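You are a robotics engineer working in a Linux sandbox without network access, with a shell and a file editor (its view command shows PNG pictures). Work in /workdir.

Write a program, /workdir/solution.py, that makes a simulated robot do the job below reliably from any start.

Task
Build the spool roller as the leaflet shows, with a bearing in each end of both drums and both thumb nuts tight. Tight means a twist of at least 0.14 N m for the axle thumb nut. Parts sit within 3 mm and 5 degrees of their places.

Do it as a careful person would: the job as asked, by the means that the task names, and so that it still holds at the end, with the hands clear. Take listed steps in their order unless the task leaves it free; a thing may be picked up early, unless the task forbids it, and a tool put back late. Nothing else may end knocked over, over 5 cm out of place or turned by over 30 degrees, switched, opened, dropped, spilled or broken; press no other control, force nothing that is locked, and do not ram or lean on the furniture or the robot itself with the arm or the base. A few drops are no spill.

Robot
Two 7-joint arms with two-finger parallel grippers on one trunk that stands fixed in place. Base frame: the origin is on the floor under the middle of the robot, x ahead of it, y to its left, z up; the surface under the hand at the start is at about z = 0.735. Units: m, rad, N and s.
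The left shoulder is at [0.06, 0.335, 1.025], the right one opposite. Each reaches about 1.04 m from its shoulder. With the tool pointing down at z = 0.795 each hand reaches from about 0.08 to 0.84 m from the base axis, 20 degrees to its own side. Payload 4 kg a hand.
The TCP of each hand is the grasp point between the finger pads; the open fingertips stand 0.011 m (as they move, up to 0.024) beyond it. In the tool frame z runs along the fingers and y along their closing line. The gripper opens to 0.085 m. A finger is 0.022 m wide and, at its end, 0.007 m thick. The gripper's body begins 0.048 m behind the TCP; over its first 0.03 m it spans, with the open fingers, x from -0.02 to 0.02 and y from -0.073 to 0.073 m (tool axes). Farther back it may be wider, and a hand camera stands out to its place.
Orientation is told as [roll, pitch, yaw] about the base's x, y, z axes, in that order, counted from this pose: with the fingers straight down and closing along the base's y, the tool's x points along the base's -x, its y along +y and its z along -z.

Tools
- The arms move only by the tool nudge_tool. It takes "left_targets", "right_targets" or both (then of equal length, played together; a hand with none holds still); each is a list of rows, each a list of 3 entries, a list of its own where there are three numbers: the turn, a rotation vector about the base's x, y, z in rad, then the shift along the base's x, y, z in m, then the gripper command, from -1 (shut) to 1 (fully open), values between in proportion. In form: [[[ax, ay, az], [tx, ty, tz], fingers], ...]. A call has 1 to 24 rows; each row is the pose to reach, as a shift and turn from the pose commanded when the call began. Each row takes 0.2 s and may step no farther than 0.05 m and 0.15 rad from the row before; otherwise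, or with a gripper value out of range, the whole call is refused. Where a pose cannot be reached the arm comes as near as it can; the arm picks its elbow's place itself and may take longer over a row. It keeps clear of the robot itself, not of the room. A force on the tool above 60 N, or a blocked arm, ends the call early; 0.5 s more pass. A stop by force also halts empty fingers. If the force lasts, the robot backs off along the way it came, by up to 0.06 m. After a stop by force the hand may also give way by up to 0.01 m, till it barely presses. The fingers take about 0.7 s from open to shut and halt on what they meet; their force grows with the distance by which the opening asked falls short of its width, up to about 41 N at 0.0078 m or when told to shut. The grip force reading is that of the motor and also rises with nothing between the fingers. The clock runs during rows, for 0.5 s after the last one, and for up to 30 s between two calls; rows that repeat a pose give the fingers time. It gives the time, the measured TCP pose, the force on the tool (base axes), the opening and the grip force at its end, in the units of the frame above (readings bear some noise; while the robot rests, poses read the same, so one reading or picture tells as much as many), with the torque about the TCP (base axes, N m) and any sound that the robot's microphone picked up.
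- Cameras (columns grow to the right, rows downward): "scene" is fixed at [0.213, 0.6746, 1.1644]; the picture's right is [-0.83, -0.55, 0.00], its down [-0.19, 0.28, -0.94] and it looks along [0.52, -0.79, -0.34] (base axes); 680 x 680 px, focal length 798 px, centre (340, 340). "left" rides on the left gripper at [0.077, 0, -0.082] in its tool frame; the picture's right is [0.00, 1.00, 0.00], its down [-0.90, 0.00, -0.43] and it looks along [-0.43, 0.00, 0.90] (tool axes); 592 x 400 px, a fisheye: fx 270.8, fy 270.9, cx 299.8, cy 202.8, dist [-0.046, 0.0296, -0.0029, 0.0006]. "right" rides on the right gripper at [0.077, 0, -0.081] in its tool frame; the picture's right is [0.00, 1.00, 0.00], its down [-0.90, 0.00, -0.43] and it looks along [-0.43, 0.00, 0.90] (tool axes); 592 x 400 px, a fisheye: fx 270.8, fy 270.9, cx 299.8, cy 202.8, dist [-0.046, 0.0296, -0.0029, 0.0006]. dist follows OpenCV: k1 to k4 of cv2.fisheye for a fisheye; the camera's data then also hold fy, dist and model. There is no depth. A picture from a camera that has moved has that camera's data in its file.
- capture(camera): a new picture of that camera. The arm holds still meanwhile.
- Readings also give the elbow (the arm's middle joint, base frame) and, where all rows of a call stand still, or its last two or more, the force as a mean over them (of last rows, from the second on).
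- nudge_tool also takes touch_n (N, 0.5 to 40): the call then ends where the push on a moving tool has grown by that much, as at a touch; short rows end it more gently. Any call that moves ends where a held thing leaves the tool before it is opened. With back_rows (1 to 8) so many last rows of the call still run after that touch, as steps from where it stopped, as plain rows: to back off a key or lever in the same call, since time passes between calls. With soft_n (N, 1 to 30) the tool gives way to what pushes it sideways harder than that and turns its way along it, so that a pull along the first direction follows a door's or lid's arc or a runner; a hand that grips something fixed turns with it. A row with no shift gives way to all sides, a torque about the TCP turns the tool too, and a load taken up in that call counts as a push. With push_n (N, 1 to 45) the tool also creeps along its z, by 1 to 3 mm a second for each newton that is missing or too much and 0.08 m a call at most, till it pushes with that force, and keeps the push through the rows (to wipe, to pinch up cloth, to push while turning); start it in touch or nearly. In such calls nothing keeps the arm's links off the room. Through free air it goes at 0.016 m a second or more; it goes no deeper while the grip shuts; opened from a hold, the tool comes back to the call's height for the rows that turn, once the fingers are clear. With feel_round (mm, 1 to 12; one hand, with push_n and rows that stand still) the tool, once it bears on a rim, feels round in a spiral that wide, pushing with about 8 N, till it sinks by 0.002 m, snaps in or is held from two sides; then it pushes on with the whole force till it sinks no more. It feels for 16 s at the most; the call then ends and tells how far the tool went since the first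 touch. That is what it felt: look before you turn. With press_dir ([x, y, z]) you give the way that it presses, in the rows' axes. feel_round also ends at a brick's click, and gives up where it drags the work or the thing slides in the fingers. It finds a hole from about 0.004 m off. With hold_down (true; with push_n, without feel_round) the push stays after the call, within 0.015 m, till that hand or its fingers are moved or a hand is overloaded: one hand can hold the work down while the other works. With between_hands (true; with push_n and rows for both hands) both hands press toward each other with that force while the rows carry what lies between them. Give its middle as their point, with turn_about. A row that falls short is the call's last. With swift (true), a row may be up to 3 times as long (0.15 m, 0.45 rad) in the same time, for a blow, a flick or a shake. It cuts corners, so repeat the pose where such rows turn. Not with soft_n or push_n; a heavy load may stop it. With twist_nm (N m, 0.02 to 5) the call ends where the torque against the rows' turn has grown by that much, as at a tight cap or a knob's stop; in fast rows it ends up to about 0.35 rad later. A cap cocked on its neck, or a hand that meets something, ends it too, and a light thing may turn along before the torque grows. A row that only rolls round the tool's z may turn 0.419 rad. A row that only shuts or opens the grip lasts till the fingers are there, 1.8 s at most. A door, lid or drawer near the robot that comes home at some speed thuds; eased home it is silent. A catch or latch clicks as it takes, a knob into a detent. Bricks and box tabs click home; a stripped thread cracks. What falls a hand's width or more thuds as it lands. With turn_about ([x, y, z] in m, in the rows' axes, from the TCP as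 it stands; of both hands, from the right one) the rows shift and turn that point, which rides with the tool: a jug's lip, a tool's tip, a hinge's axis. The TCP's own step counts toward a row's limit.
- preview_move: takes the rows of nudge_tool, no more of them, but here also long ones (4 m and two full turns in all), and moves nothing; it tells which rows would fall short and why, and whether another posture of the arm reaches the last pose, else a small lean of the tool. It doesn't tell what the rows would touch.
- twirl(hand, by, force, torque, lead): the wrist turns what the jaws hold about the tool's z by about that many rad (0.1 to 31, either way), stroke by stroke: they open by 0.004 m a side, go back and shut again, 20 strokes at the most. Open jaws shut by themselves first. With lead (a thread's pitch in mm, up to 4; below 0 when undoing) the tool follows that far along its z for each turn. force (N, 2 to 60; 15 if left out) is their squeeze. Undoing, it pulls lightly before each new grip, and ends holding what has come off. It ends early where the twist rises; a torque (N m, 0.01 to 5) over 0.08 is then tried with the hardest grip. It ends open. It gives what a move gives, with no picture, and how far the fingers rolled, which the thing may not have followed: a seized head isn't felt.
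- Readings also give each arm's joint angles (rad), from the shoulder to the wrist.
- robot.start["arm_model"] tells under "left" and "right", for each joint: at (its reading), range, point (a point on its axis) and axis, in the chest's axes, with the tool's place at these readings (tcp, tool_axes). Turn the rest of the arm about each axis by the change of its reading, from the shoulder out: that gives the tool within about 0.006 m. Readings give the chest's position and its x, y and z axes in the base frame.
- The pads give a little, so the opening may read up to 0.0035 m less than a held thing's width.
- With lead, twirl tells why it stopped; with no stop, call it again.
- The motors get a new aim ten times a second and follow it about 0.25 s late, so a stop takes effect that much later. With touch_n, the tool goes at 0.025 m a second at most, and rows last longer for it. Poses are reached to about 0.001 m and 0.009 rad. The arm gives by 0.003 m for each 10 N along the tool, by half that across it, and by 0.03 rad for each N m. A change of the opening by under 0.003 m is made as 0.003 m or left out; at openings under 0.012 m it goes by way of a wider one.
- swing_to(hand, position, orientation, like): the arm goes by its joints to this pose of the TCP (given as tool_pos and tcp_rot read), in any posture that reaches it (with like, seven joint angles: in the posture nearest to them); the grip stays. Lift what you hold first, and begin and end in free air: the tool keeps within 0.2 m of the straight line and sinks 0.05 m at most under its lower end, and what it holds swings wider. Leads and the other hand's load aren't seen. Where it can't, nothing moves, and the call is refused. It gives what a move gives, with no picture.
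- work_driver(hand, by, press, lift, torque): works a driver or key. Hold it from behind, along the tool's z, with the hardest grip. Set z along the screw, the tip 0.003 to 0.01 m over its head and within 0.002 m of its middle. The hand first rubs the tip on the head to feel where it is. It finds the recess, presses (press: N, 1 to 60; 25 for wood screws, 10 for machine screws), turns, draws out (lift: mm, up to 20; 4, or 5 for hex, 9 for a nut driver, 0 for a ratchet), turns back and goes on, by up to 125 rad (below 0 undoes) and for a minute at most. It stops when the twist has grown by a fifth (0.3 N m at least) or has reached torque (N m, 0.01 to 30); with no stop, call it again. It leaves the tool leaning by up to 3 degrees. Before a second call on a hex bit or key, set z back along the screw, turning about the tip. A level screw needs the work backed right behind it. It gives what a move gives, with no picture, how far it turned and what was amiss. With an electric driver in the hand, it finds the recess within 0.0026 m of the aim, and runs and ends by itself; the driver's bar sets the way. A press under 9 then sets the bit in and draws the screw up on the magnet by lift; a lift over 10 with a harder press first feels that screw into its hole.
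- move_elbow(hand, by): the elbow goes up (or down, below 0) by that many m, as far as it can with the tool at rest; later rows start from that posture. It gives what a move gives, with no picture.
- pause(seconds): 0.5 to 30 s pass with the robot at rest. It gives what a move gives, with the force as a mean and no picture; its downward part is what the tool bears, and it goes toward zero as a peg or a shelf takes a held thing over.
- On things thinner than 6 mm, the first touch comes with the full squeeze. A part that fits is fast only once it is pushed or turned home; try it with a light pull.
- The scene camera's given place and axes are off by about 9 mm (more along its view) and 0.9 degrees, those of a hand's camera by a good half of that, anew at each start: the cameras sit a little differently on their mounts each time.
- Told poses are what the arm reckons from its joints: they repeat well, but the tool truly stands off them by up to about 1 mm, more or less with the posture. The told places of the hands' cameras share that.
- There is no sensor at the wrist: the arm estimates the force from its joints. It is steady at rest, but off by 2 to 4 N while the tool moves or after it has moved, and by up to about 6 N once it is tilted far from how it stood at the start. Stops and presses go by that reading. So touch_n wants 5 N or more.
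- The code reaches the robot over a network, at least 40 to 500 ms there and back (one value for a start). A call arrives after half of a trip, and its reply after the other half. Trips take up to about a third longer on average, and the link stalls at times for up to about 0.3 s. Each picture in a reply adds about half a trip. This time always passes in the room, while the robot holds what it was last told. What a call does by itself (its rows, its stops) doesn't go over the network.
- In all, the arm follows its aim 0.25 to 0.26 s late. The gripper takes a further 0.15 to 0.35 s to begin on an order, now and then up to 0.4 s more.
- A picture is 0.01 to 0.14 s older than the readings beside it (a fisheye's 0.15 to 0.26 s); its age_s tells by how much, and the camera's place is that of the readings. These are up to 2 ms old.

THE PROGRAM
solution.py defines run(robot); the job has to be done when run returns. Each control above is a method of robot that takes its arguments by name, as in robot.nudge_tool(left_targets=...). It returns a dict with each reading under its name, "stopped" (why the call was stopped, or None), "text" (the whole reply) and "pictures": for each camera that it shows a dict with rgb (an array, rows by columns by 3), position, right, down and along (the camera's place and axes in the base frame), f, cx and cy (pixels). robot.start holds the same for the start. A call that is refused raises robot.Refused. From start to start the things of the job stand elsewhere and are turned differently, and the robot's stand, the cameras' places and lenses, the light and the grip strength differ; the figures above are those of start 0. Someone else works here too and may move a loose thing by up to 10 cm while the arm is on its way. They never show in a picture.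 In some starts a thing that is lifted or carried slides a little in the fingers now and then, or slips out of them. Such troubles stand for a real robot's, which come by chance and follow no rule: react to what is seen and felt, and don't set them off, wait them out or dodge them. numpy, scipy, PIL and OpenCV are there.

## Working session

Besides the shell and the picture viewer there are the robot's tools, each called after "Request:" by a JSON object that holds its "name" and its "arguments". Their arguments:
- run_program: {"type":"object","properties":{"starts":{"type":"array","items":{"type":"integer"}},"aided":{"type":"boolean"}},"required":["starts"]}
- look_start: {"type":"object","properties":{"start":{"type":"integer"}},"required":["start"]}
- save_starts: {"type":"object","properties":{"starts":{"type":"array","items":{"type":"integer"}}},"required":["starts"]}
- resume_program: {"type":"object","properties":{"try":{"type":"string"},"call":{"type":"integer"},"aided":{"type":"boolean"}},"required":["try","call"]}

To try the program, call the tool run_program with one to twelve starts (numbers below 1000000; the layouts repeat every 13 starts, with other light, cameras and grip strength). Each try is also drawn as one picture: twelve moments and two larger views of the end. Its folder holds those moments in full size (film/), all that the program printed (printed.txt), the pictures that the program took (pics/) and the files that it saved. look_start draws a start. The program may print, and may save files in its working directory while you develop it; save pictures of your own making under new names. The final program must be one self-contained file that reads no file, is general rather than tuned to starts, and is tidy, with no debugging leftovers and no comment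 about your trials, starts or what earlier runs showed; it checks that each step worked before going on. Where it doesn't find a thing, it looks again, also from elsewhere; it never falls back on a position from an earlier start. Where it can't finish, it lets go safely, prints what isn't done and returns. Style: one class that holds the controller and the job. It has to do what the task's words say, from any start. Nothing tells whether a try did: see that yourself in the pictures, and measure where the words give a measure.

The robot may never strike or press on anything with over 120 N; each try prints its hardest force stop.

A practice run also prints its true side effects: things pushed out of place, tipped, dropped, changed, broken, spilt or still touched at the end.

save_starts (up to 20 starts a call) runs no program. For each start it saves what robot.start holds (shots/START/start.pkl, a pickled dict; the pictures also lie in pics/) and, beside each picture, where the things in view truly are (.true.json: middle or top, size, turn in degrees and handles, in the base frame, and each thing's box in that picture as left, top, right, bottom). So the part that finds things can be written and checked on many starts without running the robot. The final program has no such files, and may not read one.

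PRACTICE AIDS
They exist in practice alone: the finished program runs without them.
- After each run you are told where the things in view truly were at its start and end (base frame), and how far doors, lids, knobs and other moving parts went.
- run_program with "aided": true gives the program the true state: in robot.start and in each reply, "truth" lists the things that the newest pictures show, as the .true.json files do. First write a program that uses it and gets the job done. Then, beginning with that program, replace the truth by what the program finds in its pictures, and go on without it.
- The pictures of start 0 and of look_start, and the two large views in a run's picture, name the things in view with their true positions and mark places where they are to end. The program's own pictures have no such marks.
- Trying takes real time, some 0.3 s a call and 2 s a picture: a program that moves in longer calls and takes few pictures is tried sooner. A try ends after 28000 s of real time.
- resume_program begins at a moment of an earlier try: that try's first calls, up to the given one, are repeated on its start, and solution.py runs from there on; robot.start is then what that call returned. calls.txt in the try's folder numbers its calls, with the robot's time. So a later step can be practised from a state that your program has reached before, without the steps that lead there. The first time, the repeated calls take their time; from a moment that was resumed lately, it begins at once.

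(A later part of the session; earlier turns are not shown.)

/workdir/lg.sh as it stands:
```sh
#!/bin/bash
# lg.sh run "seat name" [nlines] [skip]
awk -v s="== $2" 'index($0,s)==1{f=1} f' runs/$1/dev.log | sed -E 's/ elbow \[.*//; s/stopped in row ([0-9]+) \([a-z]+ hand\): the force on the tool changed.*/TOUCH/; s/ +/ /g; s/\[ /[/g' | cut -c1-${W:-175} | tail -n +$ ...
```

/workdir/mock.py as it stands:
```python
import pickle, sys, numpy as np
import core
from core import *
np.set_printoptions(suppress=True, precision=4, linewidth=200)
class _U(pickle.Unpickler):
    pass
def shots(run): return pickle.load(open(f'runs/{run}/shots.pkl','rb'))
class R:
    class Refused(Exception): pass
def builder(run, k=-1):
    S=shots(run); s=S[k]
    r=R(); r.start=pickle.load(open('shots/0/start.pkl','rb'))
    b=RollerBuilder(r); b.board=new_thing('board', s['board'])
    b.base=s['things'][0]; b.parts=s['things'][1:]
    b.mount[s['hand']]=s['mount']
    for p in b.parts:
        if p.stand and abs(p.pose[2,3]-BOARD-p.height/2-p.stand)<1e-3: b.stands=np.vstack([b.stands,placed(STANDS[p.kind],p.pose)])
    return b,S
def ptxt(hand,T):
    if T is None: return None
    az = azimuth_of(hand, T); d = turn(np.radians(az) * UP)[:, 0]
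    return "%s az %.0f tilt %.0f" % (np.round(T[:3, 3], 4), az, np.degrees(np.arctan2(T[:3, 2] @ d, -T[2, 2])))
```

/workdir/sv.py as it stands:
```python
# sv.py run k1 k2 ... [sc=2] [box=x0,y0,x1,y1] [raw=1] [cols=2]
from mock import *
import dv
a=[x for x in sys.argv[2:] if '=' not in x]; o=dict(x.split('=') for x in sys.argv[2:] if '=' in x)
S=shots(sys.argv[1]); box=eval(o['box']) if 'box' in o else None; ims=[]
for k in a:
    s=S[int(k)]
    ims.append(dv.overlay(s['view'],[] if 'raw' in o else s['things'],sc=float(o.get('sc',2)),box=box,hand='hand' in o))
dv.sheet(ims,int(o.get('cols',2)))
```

```bash
cd /workdir && ./lg.sh 015_start13 "thumb nut 1" 190 26 | grep -v "look #" | cut -c1-140
```

```text
 405.3 go l [0.5997 0.4104 0.9803] az -10 tilt 15 err [-0.3 0.4 0.3] 0.007 w 23.9 f 20 F [-0.6, -0.5, -0.3] Tz 0.00 
 407.7 go r [0.587 -0.1139 0.8831] az 45 tilt 50 err [-0.1 0. 0.1] 0.005 w 56.6 f 0 F [0.4, 2.1, -1.6] Tz 0.05 
 measure axle cheek match 0.82 at [0.6696 0.0199 0.7495] lean 0.0 yaw -89.4 moved [-0.2 0.8 -0. ] [0. -0. 0.3] TRUE err [-0.4 0.8 -0. ] tilt
 409.8 steady r [0.588 -0.1133 0.8833] az 45 tilt 50 err [0.6 0.3 0.3] 0.006 w 56.6 f 0 F [-0.3, 2.8, -1.9] Tz -0.30 
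 416.1 approach r [0.6636 -0.0363 0.7919] az 45 tilt 50 err [-0. 0.3 -0.3] 0.004 w 56.6 f 0 F [0.1, 3.1, -1.4] Tz -0.12 
 418.0 set_finge r [0.6637 -0.0366 0.7919] az 45 tilt 50 err [0.1 0. -0.3] 0.004 w 30.0 f 21 F [-1.0, 1.7, -2.0] Tz -0.35 
 422.3 go l [0.627 0.0529 0.8882] az 127 tilt 1 err [-0.6 0.6 -0.5] 0.007 w 23.9 f 21 F [0.0, 1.2, 1.5] Tz -0.02 
 measure axle cheek match 0.77 at [0.6687 0.0194 0.7495] lean 0.0 yaw -89.9 moved [-0.9 -0.5 0. ] [-0. 0. -0.5] TRUE err [-1.3 0.4 -0. ] til
 measure nut match 0.75 at [0.6267 0.0531 0.8669] lean 0.1 yaw 126.2 moved [0. -0.6 0. ] [-0.2 -0.2 0. ] TRUE err [-0.3 0.1 -0.1] tilt 0 yaw
 425.0 go l [0.6691 0.0692 0.8883] az 127 tilt 1 err [0.4 -0.4 -0.4] 0.007 w 23.9 f 21 F [-1.0, -0.7, -0.8] Tz 0.16 
 426.1 lower_ont l [0.6695 0.0686 0.8749] az 127 tilt 1 err [0.8 -1. 0.2] 0.005 w 23.9 f 21 F [-0.9, -0.4, 1.0] Tz 0.23 
 427.2 lower_ont l [0.6692 0.0699 0.8698] az 127 tilt 1 err [1.2 -0.6 2.1] 0.011 w 23.9 f 21 F [-0.3, 0.3, 3.1] Tz 0.23 
 430.2 turn_nut l [0.6695 0.0697 0.8707] az 67 tilt 1 err [0.3 0. 0.2] 0.005 w 23.9 f 21 F [-1.2, 1.1, -1.3] Tz 0.09 
 twists -0.14 0.07
 433.2 turn_nut l [0.6694 0.0692 0.8697] az 7 tilt 1 err [0.3 -0.3 -0.6] 0.009 w 23.9 f 21 F [-1.1, 1.1, -2.1] Tz 0.06 
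 twists -0.17 0.08
 436.7 turn_nut l [0.6691 0.0689 0.8698] az -53 tilt 0 err [0.2 -0.6 -0.3] 0.009 w 23.9 f 21 F [0.2, -1.0, -2.8] Tz 0.01 
 twists -0.22 0.05
 440.1 turn_nut l [0.6696 0.0691 0.8697] az -113 tilt 0 err [0.8 -0.6 -0.1] 0.011 w 23.9 f 21 F [1.6, -0.9, -2.5] Tz 0.12 
 twists -0.11 0.01
 443.1 turn_nut l [0.6689 0.0697 0.8692] az -173 tilt 0 err [-0.1 -0.2 -0.4] 0.005 w 23.9 f 21 F [0.3, 0.7, -1.0] Tz 0.15 
 twists -0.08 0.03
 444.3 set_finge l [0.6692 0.0694 0.8701] az -173 tilt 0 err [0.2 -0.5 0.5] 0.005 w 36.5 f 0 F [-0.6, 0.1, 1.2] Tz 0.05 
 measure axle cheek match 0.83 at [0.6694 0.0194 0.7495] lean 0.0 yaw -90.0 moved [0.6 0. 0. ] [-0. 0. -0.1] TRUE err [-0.6 -0.6 -0. ] tilt 
 446.4 regrip_nu l [0.67 0.0697 0.869 ] az -173 tilt 0 err [0.6 0.3 -0.2] 0.005 w 36.5 f 0 F [-0.6, 0.2, 1.3] Tz 0.24 
 452.1 regrip_nu l [0.6693 0.0694 0.869 ] az 127 tilt 0 err [-0.1 -0. -0.2] 0.004 w 36.5 f 0 F [-0.7, 0.7, 0.9] Tz 0.09 
 453.3 set_finge l [0.6695 0.0697 0.869 ] az 127 tilt 0 err [0.1 0.3 -0.2] 0.004 w 23.9 f 21 F [-0.6, 0.8, 0.9] Tz 0.10 
 456.3 turn_nut l [0.6695 0.0697 0.8688] az 67 tilt 0 err [0.1 0.3 -0.2] 0.007 w 23.9 f 21 F [-0.9, 0.6, 0.3] Tz 0.16 
 twists 0.06 -0.01
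 459.3 turn_nut l [0.6698 0.0699 0.8686] az 7 tilt 0 err [0.4 0.5 -0.2] 0.004 w 23.9 f 21 F [0.1, 0.0, -0.4] Tz 0.02 
 twists -0.08 0.00
 461.3 turn_nut l [0.6698 0.0699 0.8686] az -13 tilt -0 err [0.4 0.5 0. ] 0.699 w 23.9 f 21 F [1.2, 0.4, -1.5] Tz 0.19 stopped in row 6 (lef
 462.5 set_finge l [0.6701 0.07 0.8686] az -13 tilt -0 err [0.3 0.1 0. ] 0.001 w 36.5 f 0 F [1.0, 0.3, -1.6] Tz 0.20 
 measure axle cheek match 0.73 at [0.6702 0.0198 0.7495] lean 0.0 yaw -90.2 moved [0.9 0.4 0. ] [-0. -0. -0.1] TRUE err [0.2 -0.2 0. ] tilt 
 464.7 regrip_nu l [0.6701 0.07 0.8686] az -13 tilt -0 err [-0.3 0.2 -0.1] 0.002 w 36.5 f 0 F [1.1, 0.3, -1.6] Tz 0.20 
 468.3 regrip_nu l [0.67 0.0701 0.869 ] az 107 tilt -0 err [-0.4 0.3 0.3] 0.004 w 36.5 f 0 F [-0.4, 0.4, -0.3] Tz 0.00 
 469.7 set_finge l [0.6698 0.0698 0.8691] az 106 tilt 0 err [-0.6 -0. 0.4] 0.001 w 23.9 f 21 F [-0.2, 0.5, -0.3] Tz -0.01 
 470.6 tighten l [0.6699 0.0698 0.8691] az 102 tilt 0 err [-0.5 -0. 0.4] 0.002 w 23.9 f 21 F [-0.5, 0.3, -0.1] Tz 0.09 
 twists 0.10 -0.01
 471.4 tighten l [0.6699 0.0698 0.8691] az 98 tilt -0 err [-0.5 -0. 0.4] 0.002 w 23.9 f 21 F [-0.7, 0.1, -0.3] Tz 0.16 
 twists 0.17 -0.00
 472.1 tighten l [0.67 0.0698 0.869 ] az 94 tilt 0 err [-0.4 -0. 0.3] 0.003 w 23.9 f 21 F [-1.2, 0.3, -0.5] Tz -0.03 
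 twists -0.02 -0.00
 472.9 tighten l [0.67 0.0698 0.869 ] az 91 tilt 0 err [-0.4 -0. 0.3] 0.007 w 23.9 f 21 F [-1.7, -0.6, 0.3] Tz 0.14 
 twists 0.15 -0.00
 473.8 tighten l [0.67 0.0698 0.869 ] az 87 tilt 0 err [-0.4 -0. 0.3] 0.007 w 23.9 f 21 F [-1.8, -0.9, 0.2] Tz 0.05 
 twists 0.06 -0.01
 474.6 tighten l [0.67 0.0698 0.869 ] az 83 tilt -0 err [-0.4 -0. 0.3] 0.006 w 23.9 f 21 F [-0.6, -1.3, 0.2] Tz 0.18 
 twists 0.19 -0.01
 475.8 set_finge l [0.67 0.0698 0.8691] az 83 tilt -0 err [-0.4 -0. 0.4] 0.006 w 36.5 f 0 F [-0.6, -1.2, 0.3] Tz 0.18 
 measure axle cheek match 0.72 at [0.6698 0.0202 0.7495] lean 0.0 yaw -90.0 moved [-0.5 0.4 0. ] [-0. 0. 0.1] TRUE err [-0.2 0.2 0. ] tilt 0
 477.9 regrip_nu l [0.67 0.0699 0.868 ] az 83 tilt -0 err [0.2 -0.3 -0.7] 0.003 w 36.5 f 0 F [-0.5, -0.8, 0.3] Tz 0.16 
 481.5 regrip_nu l [0.6697 0.07 0.8689] az 126 tilt 0 err [-0.1 -0.2 0.2] 0.008 w 36.5 f 0 F [0.8, 0.9, -0.9] Tz 0.08 
 482.7 set_finge l [0.6698 0.0701 0.8688] az 126 tilt 0 err [0. -0.1 0.1] 0.009 w 24.7 f 20 F [1.0, 1.2, -1.0] Tz 0.08 
 486.5 turn_nut l [0.6699 0.0702 0.8686] az 66 tilt 0 err [0.1 0. 0.1] 0.006 w 24.7 f 21 F [0.1, 0.8, 0.2] Tz -0.06 
 twists -0.14 -0.01
 489.0 turn_nut l [0.67 0.0702 0.8685] az 43 tilt 0 err [0.2 0. 0.2] 0.638 w 24.7 f 21 F [0.2, -1.4, 0.3] Tz 0.17 stopped in row 6 (left han
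 490.0 set_finge l [0.67 0.0703 0.8685] az 43 tilt 0 err [0. 0.1 0. ] 0.000 w 36.1 f 0 F [0.4, -1.0, 0.4] Tz 0.20 
 measure axle cheek match 0.84 at [0.6696 0.0201 0.7495] lean 0.0 yaw -90.5 moved [-0.2 -0.1 0. ] [0. 0. -0.4] TRUE err [-0.4 0.2 0. ] tilt 
 492.1 regrip_nu l [0.67 0.0702 0.8685] az 43 tilt 0 err [0. 0.1 0.1] 0.005 w 36.1 f 0 F [0.4, -1.1, 0.3] Tz 0.19 
 495.7 regrip_nu l [0.6694 0.07 0.8675] az 106 tilt 0 err [-0.6 -0.1 -0.9] 0.003 w 36.1 f 0 F [-0.8, -0.5, -0.2] Tz 0.00 
 497.1 set_finge l [0.6701 0.07 0.8685] az 106 tilt -0 err [0.1 -0.1 0.1] 0.002 w 24.7 f 21 F [-1.3, -0.4, -0.2] Tz 0.11 
 497.9 tighten l [0.67 0.07 0.8685] az 102 tilt 0 err [0. -0.1 0.1] 0.002 w 24.7 f 21 F [-0.6, -1.3, -0.8] Tz 0.22 
 twists 0.11 0.01
 498.7 tighten l [0.67 0.0701 0.8685] az 99 tilt 0 err [0. -0. 0.1] 0.005 w 24.7 f 21 F [-1.0, -1.2, -1.0] Tz 0.09 
 twists -0.02 -0.00
 499.5 tighten l [0.67 0.0701 0.8685] az 95 tilt 0 err [0. -0. 0.1] 0.003 w 24.7 f 21 F [-0.8, -1.1, -1.4] Tz 0.14 
 twists 0.03 -0.00
 500.4 tighten l [0.67 0.0701 0.8685] az 91 tilt 0 err [0. -0. 0.1] 0.004 w 24.7 f 21 F [-0.3, -0.3, -0.6] Tz 0.07 
 twists -0.04 0.01
 501.1 tighten l [0.6701 0.0701 0.8685] az 87 tilt 0 err [0.1 -0. 0.1] 0.006 w 24.7 f 21 F [0.3, -0.4, -1.1] Tz 0.15 
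 twists 0.04 0.00
 502.0 tighten l [0.6702 0.0701 0.8684] az 83 tilt -0 err [0.2 -0. -0. ] 0.004 w 24.7 f 21 F [-0.5, -0.7, -0.2] Tz 0.04 
 twists -0.07 0.02
 503.2 set_finge l [0.6702 0.0701 0.8685] az 83 tilt -0 err [0.2 -0. 0.1] 0.004 w 36.1 f 0 F [-0.4, -0.7, -0.2] Tz 0.04 
 measure axle cheek match 0.69 at [0.6697 0.0199 0.7495] lean 0.0 yaw -90.3 moved [0.2 -0.2 0. ] [-0. 0. 0.2] TRUE err [-0.3 -0.1 0. ] tilt 
 505.5 regrip_nu l [0.6692 0.0698 0.8684] az 83 tilt -0 err [-0.8 -0.1 -0. ] 0.003 w 36.1 f 0 F [-0.2, -0.4, -0.3] Tz -0.06 
 509.1 regrip_nu l [0.6699 0.0693 0.8681] az 126 tilt 0 err [-0.1 -0.6 -0.3] 0.005 w 36.1 f 0 F [-0.5, 0.1, -0.6] Tz -0.08 
 510.5 set_finge l [0.6701 0.0698 0.8681] az 126 tilt 0 err [0.1 -0.1 -0.3] 0.005 w 23.9 f 21 F [-0.1, 1.0, -0.4] Tz 0.08 
 514.3 turn_nut l [0.6703 0.0696 0.8678] az 66 tilt 0 err [0.3 -0.3 -0.4] 0.006 w 23.9 f 21 F [-0.4, -0.5, -0.4] Tz 0.08 
 twists 0.00 -0.01
 517.3 turn_nut l [0.6701 0.0698 0.8677] az 6 tilt 0 err [0.1 -0.1 -0.3] 0.005 w 23.9 f 20 F [1.0, -1.4, 0.1] Tz 0.12 
 twists 0.04 0.02
 520.7 turn_nut l [0.6699 0.0702 0.8676] az -53 tilt 0 err [-0.1 0.3 -0.2] 0.004 w 23.9 f 20 F [0.0, -0.5, 0.1] Tz 0.07 
 twists -0.01 -0.00
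 524.5 turn_nut l [0.6696 0.0703 0.8675] az -114 tilt 0 err [-0.4 0.4 -0.1] 0.008 w 23.9 f 21 F [0.2, -0.8, -0.1] Tz 0.08 
 twists 0.00 0.01
 527.9 turn_nut l [0.6701 0.0701 0.8673] az -174 tilt -0 err [0.1 0.2 -0.1] 0.007 w 23.9 f 20 F [-0.3, -0.7, -0.4] Tz 0.04 
 twists -0.04 -0.01
 529.1 set_finge l [0.6701 0.0701 0.8671] az -174 tilt -0 err [0.1 0.2 -0.3] 0.005 w 36.5 f 0 F [-0.5, -0.3, -0.4] Tz 0.03 
 measure axle cheek match 0.83 at [0.6695 0.0196 0.7495] lean 0.0 yaw -90.2 moved [-0.3 -0.3 0. ] [-0. -0. 0.1] TRUE err [-0.5 -0.3 0. ] til
 531.3 regrip_nu l [0.6691 0.0694 0.8672] az -174 tilt -0 err [-0.5 -0.2 -0.2] 0.003 w 36.5 f 0 F [-0.3, -0.2, -0.6] Tz 0.09 
 536.8 regrip_nu l [0.6693 0.0692 0.868 ] az 127 tilt -0 err [-0.3 -0.4 0.6] 0.009 w 36.5 f 0 F [-0.6, -0.3, -1.2] Tz 0.12 
 538.2 set_finge l [0.6695 0.0696 0.8677] az 127 tilt 0 err [-0.1 -0. 0.3] 0.007 w 23.9 f 21 F [0.4, 0.8, -1.0] Tz 0.15 
 541.2 turn_nut l [0.6695 0.0694 0.8674] az 67 tilt 0 err [-0.1 -0.2 0.2] 0.004 w 23.9 f 21 F [0.2, -1.3, -1.1] Tz -0.02 
 twists -0.17 -0.00
 544.1 turn_nut l [0.6694 0.0694 0.8673] az 37 tilt 0 err [-0.2 -0.2 0.3] 0.526 w 23.9 f 21 F [0.3, -1.1, 0.1] Tz 0.20 stopped in row 8 (lef
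 545.3 set_finge l [0.6694 0.0694 0.8673] az 37 tilt 0 err [0. 0. 0.] 0.003 w 36.5 f 0 F [0.3, -0.9, 0.1] Tz 0.19 
 measure axle cheek match 0.76 at [0.6694 0.0196 0.7495] lean 0.0 yaw -90.1 moved [-0.1 -0.1 0. ] [0. 0. 0.1] TRUE err [-0.6 -0.4 0. ] tilt 
 547.5 regrip_nu l [0.6694 0.0694 0.8673] az 37 tilt 0 err [-0.1 -0.2 0.2] 0.003 w 36.5 f 0 F [0.3, -0.9, 0.1] Tz 0.19 
 551.1 regrip_nu l [0.6693 0.0691 0.8666] az 106 tilt 0 err [-0.2 -0.5 -0.5] 0.005 w 36.5 f 0 F [-0.2, -0.7, -0.8] Tz 0.09 
 552.3 set_finge l [0.6697 0.0702 0.8665] az 106 tilt 0 err [0.2 0.6 -0.6] 0.006 w 24.7 f 21 F [0.3, 0.2, -1.7] Tz 0.08 
 553.1 tighten l [0.67 0.0702 0.8666] az 102 tilt 0 err [0.5 0.6 -0.5] 0.005 w 24.7 f 21 F [0.1, -0.4, -0.8] Tz 0.15 
 twists 0.07 -0.00
 553.9 tighten l [0.6694 0.0696 0.867 ] az 98 tilt 0 err [-0.1 0. -0.1] 0.005 w 24.7 f 20 F [0.5, -0.3, -0.6] Tz 0.23 
 twists 0.15 -0.00
 554.7 tighten l [0.6699 0.0699 0.8662] az 94 tilt 0 err [0.4 0.3 -0.9] 0.003 w 24.7 f 20 F [0.1, -0.9, 0.5] Tz 0.05 
 twists -0.03 -0.00
 555.5 tighten l [0.6699 0.0699 0.8671] az 90 tilt 0 err [0.4 0.3 0. ] 0.006 w 24.7 f 21 F [-0.2, -0.2, 0.7] Tz 0.24 
 twists 0.16 -0.01
 556.3 tighten l [0.6701 0.0704 0.8663] az 86 tilt 0 err [0.6 0.8 -0.8] 0.004 w 24.7 f 21 F [-0.5, 0.4, 1.2] Tz -0.06 
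 twists -0.14 -0.01
 557.1 tighten l [0.67 0.0697 0.8673] az 82 tilt 0 err [0.5 0.1 0.2] 0.004 w 24.7 f 21 F [0.0, 0.1, 1.0] Tz 0.02 
 twists -0.06 -0.00
 558.3 set_finge l [0.6697 0.0696 0.8672] az 82 tilt 0 err [0.2 0. 0.1] 0.003 w 36.1 f 0 F [-0.1, -0.3, 1.2] Tz 0.16 
 measure axle cheek match 0.75 at [0.6694 0.0195 0.7495] lean 0.0 yaw -90.0 moved [0. -0.1 0. ] [0. 0. 0.1] TRUE err [-0.6 -0.5 0. ] tilt 0 
 560.4 regrip_nu l [0.6697 0.0697 0.8671] az 82 tilt 0 err [0.2 0.2 0. ] 0.003 w 36.1 f 0 F [-0.1, -0.3, 1.3] Tz 0.18 
 564.0 regrip_nu l [0.6698 0.0696 0.8675] az 126 tilt 0 err [0.3 0.1 0.4] 0.005 w 35.7 f 0 F [0.8, 0.7, -0.4] Tz 0.09 
 565.2 set_finge l [0.6698 0.0696 0.8677] az 126 tilt 0 err [0.3 0.1 0.6] 0.003 w 24.3 f 21 F [0.5, 0.7, -0.3] Tz 0.06 
 568.6 turn_nut l [0.67 0.0697 0.8675] az 66 tilt -0 err [0.5 0.2 0.6] 0.002 w 24.3 f 21 F [-0.5, -0.3, -0.5] Tz 0.03 
 twists -0.03 0.00
 572.4 turn_nut l [0.6699 0.0698 0.8674] az 7 tilt 0 err [0.4 0.3 0.8] 0.004 w 24.3 f 21 F [-0.6, -0.4, 2.8] Tz 0.08 
 twists 0.02 0.01
 576.6 turn_nut l [0.67 0.0697 0.8672] az -53 tilt 0 err [0.5 0.2 0.8] 0.004 w 24.3 f 21 F [0.4, -0.9, 0.5] Tz 0.11 
 twists 0.05 -0.01
 580.5 turn_nut l [0.67 0.0696 0.867 ] az -113 tilt -0 err [0.5 0.1 0.8] 0.004 w 24.3 f 21 F [-0.5, 0.1, 0.1] Tz 0.12 
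 twists 0.06 0.00
 583.5 turn_nut l [0.6702 0.0696 0.8668] az -174 tilt -0 err [0.7 0.1 0.8] 0.004 w 24.3 f 20 F [0.5, 0.6, 0.4] Tz 0.18 
 twists 0.12 0.00
 584.7 set_finge l [0.6696 0.0695 0.8669] az -174 tilt -0 err [0.1 0. 0.9] 0.004 w 36.5 f 0 F [0.2, 0.7, 0.3] Tz 0.07 
 measure axle cheek match 0.81 at [0.6697 0.0192 0.7495] lean 0.0 yaw -90.3 moved [0.3 -0.3 0. ] [-0. 0. -0.2] TRUE err [-0.3 -0.8 0. ] tilt
 586.8 regrip_nu l [0.6694 0.0696 0.8655] az -174 tilt -0 err [-0.6 0.4 -0.5] 0.004 w 36.5 f 0 F [-0.2, 0.5, 0.4] Tz 0.08 
 592.5 regrip_nu l [0.6701 0.0692 0.8653] az 127 tilt 0 err [0.1 0. -0.7] 0.006 w 36.5 f 0 F [-0.6, 0.3, -0.7] Tz 0.10 
 593.7 set_finge l [0.6702 0.07 0.8654] az 126 tilt 0 err [0.2 0.8 -0.6] 0.005 w 24.3 f 21 F [-0.3, 0.8, -1.0] Tz 0.18 
 596.7 turn_nut l [0.6703 0.07 0.8652] az 66 tilt 0 err [0.3 0.8 -0.6] 0.005 w 24.3 f 21 F [0.2, 0.1, -1.4] Tz 0.20 
 twists 0.02 0.01
 599.7 turn_nut l [0.67 0.07 0.8651] az 6 tilt 0 err [0. 0.8 -0.5] 0.004 w 24.3 f 21 F [0.8, 0.7, 1.0] Tz 0.09 
 twists -0.09 0.03
 601.4 turn_nut l [0.6699 0.0697 0.8649] az -11 tilt 0 err [-0.1 0.5 -0.5] 0.746 w 24.3 f 21 F [-0.5, -1.4, -0.1] Tz 0.10 stopped in row 4 (
 602.8 set_finge l [0.6699 0.0697 0.865 ] az -11 tilt 0 err [0. 0. 0.1] 0.002 w 36.5 f 0 F [0.0, -1.7, -0.1] Tz 0.14 
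 measure axle cheek match 0.73 at [0.6696 0.0196 0.7496] lean 0.0 yaw -90.1 moved [-0.1 0.5 0. ] [-0. -0. 0.2] TRUE err [-0.4 -0.4 0.1] tilt
 604.9 regrip_nu l [0.6699 0.0698 0.8659] az -11 tilt 0 err [0.2 0.2 0.4] 0.004 w 36.5 f 0 F [0.0, -1.9, -0.4] Tz 0.16 
 608.5 regrip_nu l [0.6701 0.07 0.8655] az 106 tilt 0 err [0.4 0.4 -0. ] 0.002 w 36.5 f 0 F [-1.5, 1.0, 0.3] Tz 0.03 
 609.7 set_finge l [0.6699 0.07 0.8654] az 106 tilt 0 err [0.2 0.4 -0.1] 0.002 w 24.3 f 20 F [-1.8, 1.1, 0.3] Tz 0.04 
 610.6 tighten l [0.6709 0.0698 0.8655] az 103 tilt 0 err [1.2 0.2 -0. ] 0.008 w 24.3 f 20 F [0.4, 1.1, -0.2] Tz 0.35 
 twists 0.31 0.11
 611.4 tighten l [0.6704 0.0698 0.8656] az 99 tilt 0 err [0.7 0.2 0.1] 0.009 w 24.3 f 20 F [2.0, 1.3, -0.4] Tz 0.31 
 twists 0.27 0.20
 612.2 tighten l [0.67 0.0699 0.8656] az 95 tilt -0 err [0.3 0.3 0.1] 0.010 w 24.7 f 21 F [2.7, 0.9, -0.9] Tz 0.26 
 twists 0.22 0.28
 613.4 tighten l [0.6702 0.0695 0.8655] az 91 tilt 0 err [0.5 -0.1 -0. ] 0.005 w 24.7 f 21 F [1.9, 1.6, 0.0] Tz 0.34 
 twists 0.30 0.14
 614.2 tighten l [0.6704 0.0692 0.8657] az 87 tilt 0 err [0.7 -0.4 0.2] 0.007 w 24.7 f 21 F [1.5, 0.6, 0.9] Tz 0.27 
 twists 0.23 0.10
 615.0 tighten l [0.6705 0.0692 0.8656] az 82 tilt 0 err [0.8 -0.4 0.1] 0.004 w 24.3 f 21 F [0.3, 0.9, 0.4] Tz 0.12 
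 twists 0.08 0.07
 616.2 set_finge l [0.6701 0.0693 0.8657] az 82 tilt 0 err [0.4 -0.3 0.2] 0.004 w 35.7 f 0 F [-0.8, 1.3, 0.4] Tz 0.21 
 617.5 rise l [0.6702 0.0699 0.8834] az 82 tilt 0 err [0.5 0.3 0.5] 0.006 w 35.7 f 0 F [0.0, 0.4, -0.4] Tz -0.16 
 618.7 set_finge r [0.6638 -0.0366 0.7918] az 45 tilt 50 err [0.2 0. -0.4] 0.004 w 55.9 f 0 F [-0.2, 2.0, -2.0] Tz -0.12 
 624.8 rise r [0.5896 -0.1121 0.8809] az 45 tilt 50 err [0.6 -0.1 -0.3] 0.006 w 55.9 f 0 F [-0.7, 1.3, -0.7] Tz -0.13 
 628.1 go l [0.6001 0.4096 0.9804] az -10 tilt 15 err [0.1 -0.4 0.4] 0.005 w 39.5 f 0 F [-0.6, 0.2, -0.6] Tz 0.15 
 629.4 go r [0.5853 -0.0158 0.8945] az 45 tilt 37 err [0.5 -0.6 0.1] 0.002 w 55.9 f 0 F [1.5, 0.9, -1.5] Tz 0.06 
 measure axle cheek match 0.66 at [0.671 0.0195 0.7496] lean 0.0 yaw -90.4 moved [1.4 -0.1 -0. ] [0. -0. -0.3] TRUE err [0. 0.6 0.1] tilt 0 
 seat True nut match 0.75 at [0.6713 0.0695 0.844 ] lean 0.0 yaw -90.4 moved [-0. -0. 0.4] [-0. -0. -0.] TRUE err [0.3 0.5 -0. ] tilt 0 yaw 
PRINT thumb nut 1: in place
== thumb nut 2
 stroke right 0 177 -123
 632.6 go r [0.5293 -0.089 0.8936] az 30 tilt 10 err [-0.2 -0.1 0.2] 0.007 w 55.9 f 0 F [-0.6, 2.1, -2.4] Tz 0.02 
 636.0 go r [0.5158 -0.1941 0.8954] az 75 tilt 37 err [0.1 0.7 1. ] 0.007 w 55.9 f 0 F [0.2, 0.2, -3.0] Tz 0.17 
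 adopt nut match 0.79 at [0.5467 -0.0792 0.7469] lean 59.4 yaw 121.7 TRUE err [0.7 -0.2 -0.1] tilt 58 yaw -108.0
 plan 0.0s None
 plan 0.4s nut right cost 1.90 [0.5348 -0.077 0.7656] az -10 tilt 20 point [3.5 0. 20. ]
 641.5 go r [0.5349 -0.0765 0.885 ] az -10 tilt 20 err [0.1 0.5 0.1] 0.000 w 40.7 f 0 F [0.6, -0.1, -0.7] Tz 0.01 
 measure nut match 0.74 at [0.5469 -0.0793 0.7469] lean 59.2 yaw 169.8 moved [0.2 -0.1 0. ] [0. 0.2 -0. ] TRUE err [0.9 -0.3 -0.1] tilt 58 y
```

```bash
cd /workdir && ./lg.sh 015_start13 "thumb nut 2" 46 10 | cut -c1-150; echo; ./lg.sh 015_start23 "lower bearing 2" 50 | cut -c1-250
```

```text
 look #62 right (pick)
 measure nut match 0.74 at [0.5469 -0.0793 0.7469] lean 59.2 yaw 169.8 moved [0.2 -0.1 0. ] [0. 0.2 -0. ] TRUE err [0.9 -0.3 -0.1] tilt 58 yaw -108.0
 643.6 pick r [0.5359 -0.0768 0.8852] az -10 tilt 19 err [0.8 0.4 0.5] 0.007 w 40.7 f 0 F [0.5, 2.1, -0.6] Tz -0.04 
 647.6 approach r [0.5356 -0.0778 0.8005] az -10 tilt 19 err [0.5 -0.6 -0.2] 0.007 w 40.7 f 0 F [-0.2, 0.9, -1.4] Tz -0.05 
 look #63 right (pick)
 measure nut match 0.73 at [0.5464 -0.0795 0.7469] lean 58.5 yaw 169.8 moved [-0.5 -0.2 0. ] [0.2 0.6 0.1] TRUE err [0.4 -0.5 -0.1] tilt 58 yaw -108.0
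 649.7 pick r [0.5348 -0.078 0.8008] az -10 tilt 19 err [-0. -0.5 -0.2] 0.008 w 40.7 f 0 F [1.2, 0.4, -0.3] Tz -0.04 
 651.7 approach r [0.5348 -0.0781 0.7656] az -10 tilt 19 err [-0. -0.6 -0.2] 0.008 w 40.7 f 0 F [0.3, 1.6, -1.9] Tz -0.04 
 653.1 set_finge r [0.5347 -0.0781 0.7657] az -10 tilt 19 err [-0.1 -0.6 -0.1] 0.008 w 24.3 f 21 F [-0.5, 3.3, -1.5] Tz 0.00 
 658.6 rise r [0.5341 -0.0778 0.8881] az -10 tilt 19 err [-0.7 -0.3 -0.3] 0.008 w 24.3 f 21 F [0.1, 2.2, 0.4] Tz -0.29 
 662.2 go r [0.7295 -0.1701 0.8861] az -90 tilt -39 err [-0.2 -0.7 -0.7] 0.003 w 24.3 f 21 F [1.1, 1.0, -2.1] Tz 0.16 
 667.8 set_down r [0.7297 -0.17 0.7729] az -90 tilt -39 err [0. -0.6 2.1] 0.004 w 24.3 f 21 F [-1.9, 1.2, -0.9] Tz 0.13 TOUCH
 669.2 set_finge r [0.7296 -0.17 0.7728] az -90 tilt -39 err [-0.1 0. -0.1] 0.000 w 36.5 f 0 F [-1.9, 1.1, -1.4] Tz 0.13 
 674.3 rise r [0.7298 -0.1702 0.8849] az -90 tilt -39 err [0.1 -0.2 -0. ] 0.002 w 36.5 f 0 F [-0.4, 0.6, -2.8] Tz -0.12 
PRINT thumb nut 2: the right hand finds no clear way
 stroke right 0 177 -123
PRINT thumb nut 2: the right hand finds no clear way
 stroke right 0 177 -123
PRINT thumb nut 2: the right hand finds no clear way
 stroke right 0 177 -123
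PRINT thumb nut 2: the right hand finds no clear way
 stroke right 0 177 -123
PRINT thumb nut 2: the right hand finds no clear way
 stroke right 0 177 -123
PRINT thumb nut 2: the right hand finds no clear way
 stroke right 0 177 -123
PRINT thumb nut 2: the right hand finds no clear way
 stroke right 0 177 -123
PRINT thumb nut 2: the right hand finds no clear way
PRINT gave up on the thumb nut 2
 682.5 go r [0.5998 -0.4093 0.98 ] az 10 tilt 15 err [-0.2 0.7 0. ] 0.004 w 40.3 f 0 F [-0.5, 0.4, -1.6] Tz -0.08 
PRINT Not done: thumb nut 2
END 682.5 cpu 63.925249198

== lower bearing 2
 plan 3.8s bearing right cost 4.24 [0.6349 -0.1153 0.7755] az 15 tilt 0 point [0. 0. 19.]
 126.0 go l [0.5997 0.4096 0.9802] az -10 tilt 15 err [-0.3 -0.4 0.2] 0.004 w 40.3 f 0 F [-0.4, -0.8, 0.9] Tz -0.14 
 128.2 go r [0.6342 -0.1155 0.882 ] az 15 tilt -0 err [-0.7 -0.2 -0.7] 0.005 w 38.1 f 0 F [0.7, -0.6, 0.4] Tz 0.06 
 look #16 right (pick)
 measure bearing match 0.92 at [0.635 -0.115 0.7565] lean 0.0 yaw 15.0 moved [0.1 0.3 -0. ] [0. -0. 0.] TRUE err [0. 0. 0.5] tilt 0 yaw -90.0
 130.2 pick r [0.6351 -0.1145 0.8825] az 15 tilt 0 err [0.1 0.5 0.3] 0.005 w 37.5 f 0 F [-0.5, -0.1, 0.9] Tz 0.04 
 133.6 approach r [0.635 -0.1145 0.8105] az 15 tilt -0 err [-0. 0.5 0. ] 0.006 w 37.5 f 0 F [-0.2, -0.9, 1.1] Tz -0.01 
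 look #17 right (pick)
 measure bearing match 0.89 at [0.6351 -0.1152 0.7565] lean 0.0 yaw 15.0 moved [0.1 -0.2 -0. ] [0. -0. -0.] TRUE err [0.1 -0.2 0.5] tilt 0 yaw -90.0
 135.5 pick r [0.6357 -0.1162 0.8104] az 15 tilt -0 err [0.6 -1. -0.4] 0.007 w 38.1 f 0 F [0.4, -1.2, -0.2] Tz 0.16 
 137.5 approach r [0.635 -0.1153 0.7751] az 15 tilt 0 err [-0.1 -0.1 -0.4] 0.010 w 37.5 f 0 F [1.0, -0.2, 0.9] Tz 0.14 
 138.8 set_finge r [0.635 -0.1153 0.7752] az 15 tilt 0 err [-0.1 -0.1 -0.3] 0.010 w 21.1 f 30 F [1.1, -0.5, 0.7] Tz 0.14 
 143.7 rise r [0.6355 -0.1149 0.884 ] az 15 tilt 0 err [0.4 0.3 -0. ] 0.010 w 21.1 f 30 F [2.0, -1.8, -0.7] Tz -0.12 
 144.8 go r [0.6288 -0.0477 0.8838] az 15 tilt -0 err [0.4 -1. -0.3] 0.005 w 21.1 f 30 F [1.3, -1.3, 0.1] Tz -0.13 
 look #18 right (sight)
 measure axle cheek match 0.86 at [0.6699 0.0202 0.7495] lean 0.0 yaw -90.0 moved [-0.3 -0.3 0. ] [0. 0. 0.1] TRUE err [-0.1 0.2 0. ] tilt 0 yaw -90.0
 measure bearing match 0.55 at [0.6281 -0.0472 0.8654] lean 0.4 yaw 15.1 moved [-0.5 -0.1 -0. ] [0.1 -0.4 0. ] TRUE err [-0.9 -0.2 -0.6] tilt 3 yaw -90.0
 147.3 go r [0.6707 -0.0298 0.8836] az 16 tilt -0 err [0.2 -0.1 -0.6] 0.006 w 21.1 f 30 F [-0.5, -0.2, 0.0] Tz 0.07 
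 148.5 lower_ont r [0.6705 -0.0293 0.8676] az 16 tilt -0 err [0. 0.4 -0.6] 0.006 w 21.1 f 30 F [1.4, -1.3, -0.2] Tz 0.00 
 152.2 lower_ont r [0.6707 -0.03 0.7944] az 16 tilt -1 err [0.2 0.1 -0.3] 0.005 w 21.1 f 30 F [0.6, 1.0, 0.2] Tz 0.17 
 153.3 set_finge r [0.6707 -0.03 0.7945] az 16 tilt -1 err [0.2 0.1 -0.2] 0.005 w 33.2 f 0 F [0.9, 0.8, 0.6] Tz 0.17 
 157.4 rise r [0.6706 -0.0294 0.8839] az 16 tilt -1 err [0.1 0.7 0.5] 0.005 w 33.2 f 0 F [1.1, 0.1, 0.3] Tz -0.09 
 158.7 go r [0.6511 -0.0348 0.8961] az 15 tilt 10 err [0.5 0.2 0. ] 0.005 w 40.3 f 0 F [1.3, 0.4, 0.6] Tz -0.02 
 look #19 right (watch)
 measure axle cheek match 0.85 at [0.6703 0.02 0.7495] lean 0.0 yaw -89.5 moved [0.4 -0.2 0. ] [0. 0. 0.5] TRUE err [0.3 -0. 0. ] tilt 0 yaw -90.0
 seat False bearing match 0.55 at [0.6709 -0.03 0.7595] lean 0.0 yaw -89.5 moved [0.1 -0. 3. ] [-0. 0. 0.] TRUE err [-0.1 0. 3.5] tilt 0 yaw -91.0
 162.9 go r [0.5995 -0.4101 0.9792] az 10 tilt 15 err [-0.5 -0.1 -0.8] 0.007 w 40.3 f 0 F [0.8, -0.1, 0.4] Tz 0.12 
 165.9 go l [0.6694 -0.0293 0.8867] az -30 tilt 30 err [0.7 -0.5 0.4] 0.010 w 13.6 f 0 F [0.5, -1.7, -1.8] Tz 0.08 
 170.7 press_hom l [0.6692 -0.0293 0.7865] az -30 tilt 31 err [0.5 -0.5 6.2] 0.011 w 13.6 f 0 F [-2.1, -0.8, 8.1] Tz 0.06 
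 175.3 rise l [0.6686 -0.0286 0.8805] az -30 tilt 30 err [-0.6 0.7 -5.8] 0.005 w 13.6 f 0 F [1.4, -2.1, -1.5] Tz 0.00 
 176.5 go l [0.5664 0.0304 0.8909] az -30 tilt 20 err [-0.4 0.4 -6. ] 0.007 w 40.3 f 0 F [1.0, -0.4, -0.5] Tz -0.38 
 seat False bearing match 0.55 at [0.6707 -0.03 0.7565] lean 0.0 yaw -89.5 moved [0. 0. 0.] [0. 0. 0.] TRUE err [-0.3 0. 0.5] tilt 0 yaw -91.0
PRINT lower bearing 2: the left hand was stopped on its way
 177.9 go l [0.6689 -0.0289 0.8856] az -30 tilt 29 err [0.3 -0.1 -0.7] 0.013 w 13.6 f 0 F [1.7, -2.2, -1.4] Tz 0.13 
 182.7 press_hom l [0.6686 -0.0293 0.7864] az -30 tilt 30 err [-0. -0.5 6.1] 0.008 w 13.6 f 0 F [-3.0, 0.1, 6.4] Tz 0.37 
 187.3 rise l [0.6687 -0.0289 0.8808] az -30 tilt 30 err [0.1 0.4 -5.6] 0.004 w 13.6 f 0 F [0.7, -1.9, -1.1] Tz 0.16 
 188.7 go l [0.5662 0.0304 0.8902] az -30 tilt 20 err [-0.6 0.4 -6.7] 0.005 w 40.3 f 0 F [-0.2, -1.8, 0.3] Tz 0.02 
 seat False bearing match 0.55 at [0.6707 -0.03 0.7565] lean 0.0 yaw -89.5 moved [0. 0. 0.] [0. 0. 0.] TRUE err [-0.3 0. 0.5] tilt 0 yaw -91.0
PRINT lower bearing 2: the left hand was stopped on its way
 190.1 go l [0.6695 -0.0291 0.8864] az -30 tilt 30 err [0.9 -0.3 0.1] 0.007 w 13.6 f 0 F [1.5, -1.6, -0.8] Tz 0.08 
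 194.9 press_hom l [0.6695 -0.0289 0.7862] az -30 tilt 30 err [0.9 -0.1 5.9] 0.002 w 13.6 f 0 F [-1.1, -1.1, 7.5] Tz 0.06 
 199.7 rise l [0.669 -0.029 0.8868] az -30 tilt 30 err [0.4 -0.2 0.5] 0.005 w 13.6 f 0 F [1.9, -2.2, -0.7] Tz -0.01 
 201.1 go l [0.5665 0.0302 0.8976] az -30 tilt 20 err [-0.3 0.2 0.7] 0.004 w 40.3 f 0 F [1.7, -0.9, -0.8] Tz -0.12 
 look #20 left (watch)
 measure axle cheek match 0.88 at [0.6711 0.0205 0.7495] lean 0.0 yaw -89.7 moved [0.8 0.5 0. ] [-0. -0. -0.2] TRUE err [1.1 0.4 0. ] tilt 0 yaw -90.0
 seat True bearing match 0.55 at [0.6713 -0.0298 0.7571] lean 0.0 yaw -89.7 moved [-0.1 -0.2 0.5] [0. 0. 0.] TRUE err [0.3 0.2 1.1] tilt 0 yaw -91.0
PRINT lower bearing 2: in place
== drum 1
 plan 0.1s drum left cost 0.01 [0.7198 0.3066 0.8279] az 0 tilt 20 point [0. 0. 10.]
```

```bash
cd /workdir && python sv.py 015_start23 18 19 20 sc=4 box=230,90,380,290 cols=3; ./lg.sh 015_start23 "drum 1" 24 12 | cut -c1-230
```

```text
 219.0 rise l [0.719 0.3051 0.9416] az 0 tilt 20 err [-0.2 -0.2 -0.2] 0.010 w 35.3 f 30 F [1.6, -0.1, -1.1] Tz -0.02 
 220.9 go l [0.6262 0.0872 0.9421] az 0 tilt 19 err [0.1 -0.2 0.4] 0.014 w 35.3 f 30 F [1.4, -1.3, -1.5] Tz -0.15 
 look #23 left (sight)
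 measure axle cheek match 0.86 at [0.6705 0.0201 0.7495] lean 0.0 yaw -89.8 moved [-0.6 -0.4 0. ] [-0. -0. -0.] TRUE err [0.5 0. 0. ] tilt 0 yaw -90.0
 measure drum match 0.74 at [0.6309 0.0876 0.8972] lean 0.6 yaw -0.0 moved [1.8 -0.3 -0. ] [-0. -0.1 0. ] TRUE err [0.9 0.6 3.2] tilt 1 yaw -168.0
 223.1 go l [0.6655 0.0704 0.9411] az 0 tilt 20 err [0.1 0.4 -0.6] 0.003 w 35.3 f 30 F [2.1, -1.5, -1.2] Tz 0.13 
 224.2 lower_ont l [0.6656 0.0705 0.9275] az 0 tilt 20 err [0.2 0.5 -0.2] 0.005 w 35.3 f 30 F [1.2, -1.4, -0.2] Tz -0.06 
 229.0 lower_ont l [0.666 0.0699 0.8391] az 0 tilt 20 err [0.8 0.3 6.4] 0.005 w 35.3 f 30 F [0.8, -0.6, 0.5] Tz -0.01 TOUCH
 229.8 lower_ont l [0.6659 0.0697 0.839 ] az 0 tilt 20 err [0.7 0.1 6.3] 0.008 w 35.3 f 29 F [-1.1, 0.9, 7.8] Tz -0.02 
 234.5 rise l [0.6639 0.0689 0.9359] az 0 tilt 19 err [-2. -0.8 -5.8] 0.005 w 35.3 f 30 F [0.6, -1.3, -1.7] Tz 0.02 
PRINT drum 1: the left hand is held back
 235.3 rise l [0.6644 0.0689 0.9413] az 0 tilt 19 err [0.5 0. -0.5] 0.002 w 35.3 f 30 F [-0.4, -0.7, -0.7] Tz -0.01 
 237.2 go l [0.7774 0.2599 0.9412] az 0 tilt 19 err [1.4 0.2 -0.5] 0.005 w 35.3 f 30 F [1.7, -1.3, -0.2] Tz 0.00 
 242.7 set_down l [0.7771 0.26 0.831 ] az 0 tilt 19 err [1.1 0.3 5.3] 0.005 w 35.3 f 30 F [1.9, -1.1, -0.3] Tz 0.03 TOUCH
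 243.8 set_finge l [0.7764 0.2605 0.8309] az 0 tilt 19 err [-0.7 0.5 -0.1] 0.000 w 47.1 f 0 F [1.1, -0.6, -0.9] Tz 0.03 
 246.6 rise l [0.7765 0.2602 0.8849] az 0 tilt 19 err [-0.6 0.2 0.6] 0.000 w 47.1 f 0 F [-0.1, -1.4, 0.4] Tz -0.02 
 248.2 go l [0.6655 0.2917 0.897 ] az -15 tilt 37 err [-0.4 0.6 1.1] 0.004 w 47.1 f 0 F [1.3, -2.7, -1.0] Tz 0.26 
 look #24 left (watch)
 251.1 go l [0.6003 0.4091 0.9801] az -10 tilt 15 err [0.3 -0.9 0.1] 0.008 w 47.1 f 0 F [2.0, -2.6, -0.6] Tz 0.12 
 254.8 go r [0.7211 0.156 0.8963] az 60 tilt 37 err [-0.7 -0.2 -0.3] 0.007 w 40.3 f 0 F [0.6, -1.3, -1.1] Tz 0.22 
 look #25 right (watch)
 adopt drum match 0.86 at [0.7785 0.2603 0.783 ] lean 0.0 yaw 1.4 TRUE err [-0.5 1.3 0. ] tilt 0 yaw -168.0
 plan 0.1s drum left cost 0.01 [0.7751 0.2603 0.8279] az 0 tilt 20 point [0. 0. 10.]
 260.6 go r [0.6006 -0.4086 0.98 ] az 11 tilt 15 err [0.6 1.4 0. ] 0.012 w 40.3 f 0 F [0.8, -0.5, -1.1] Tz -0.02 
```

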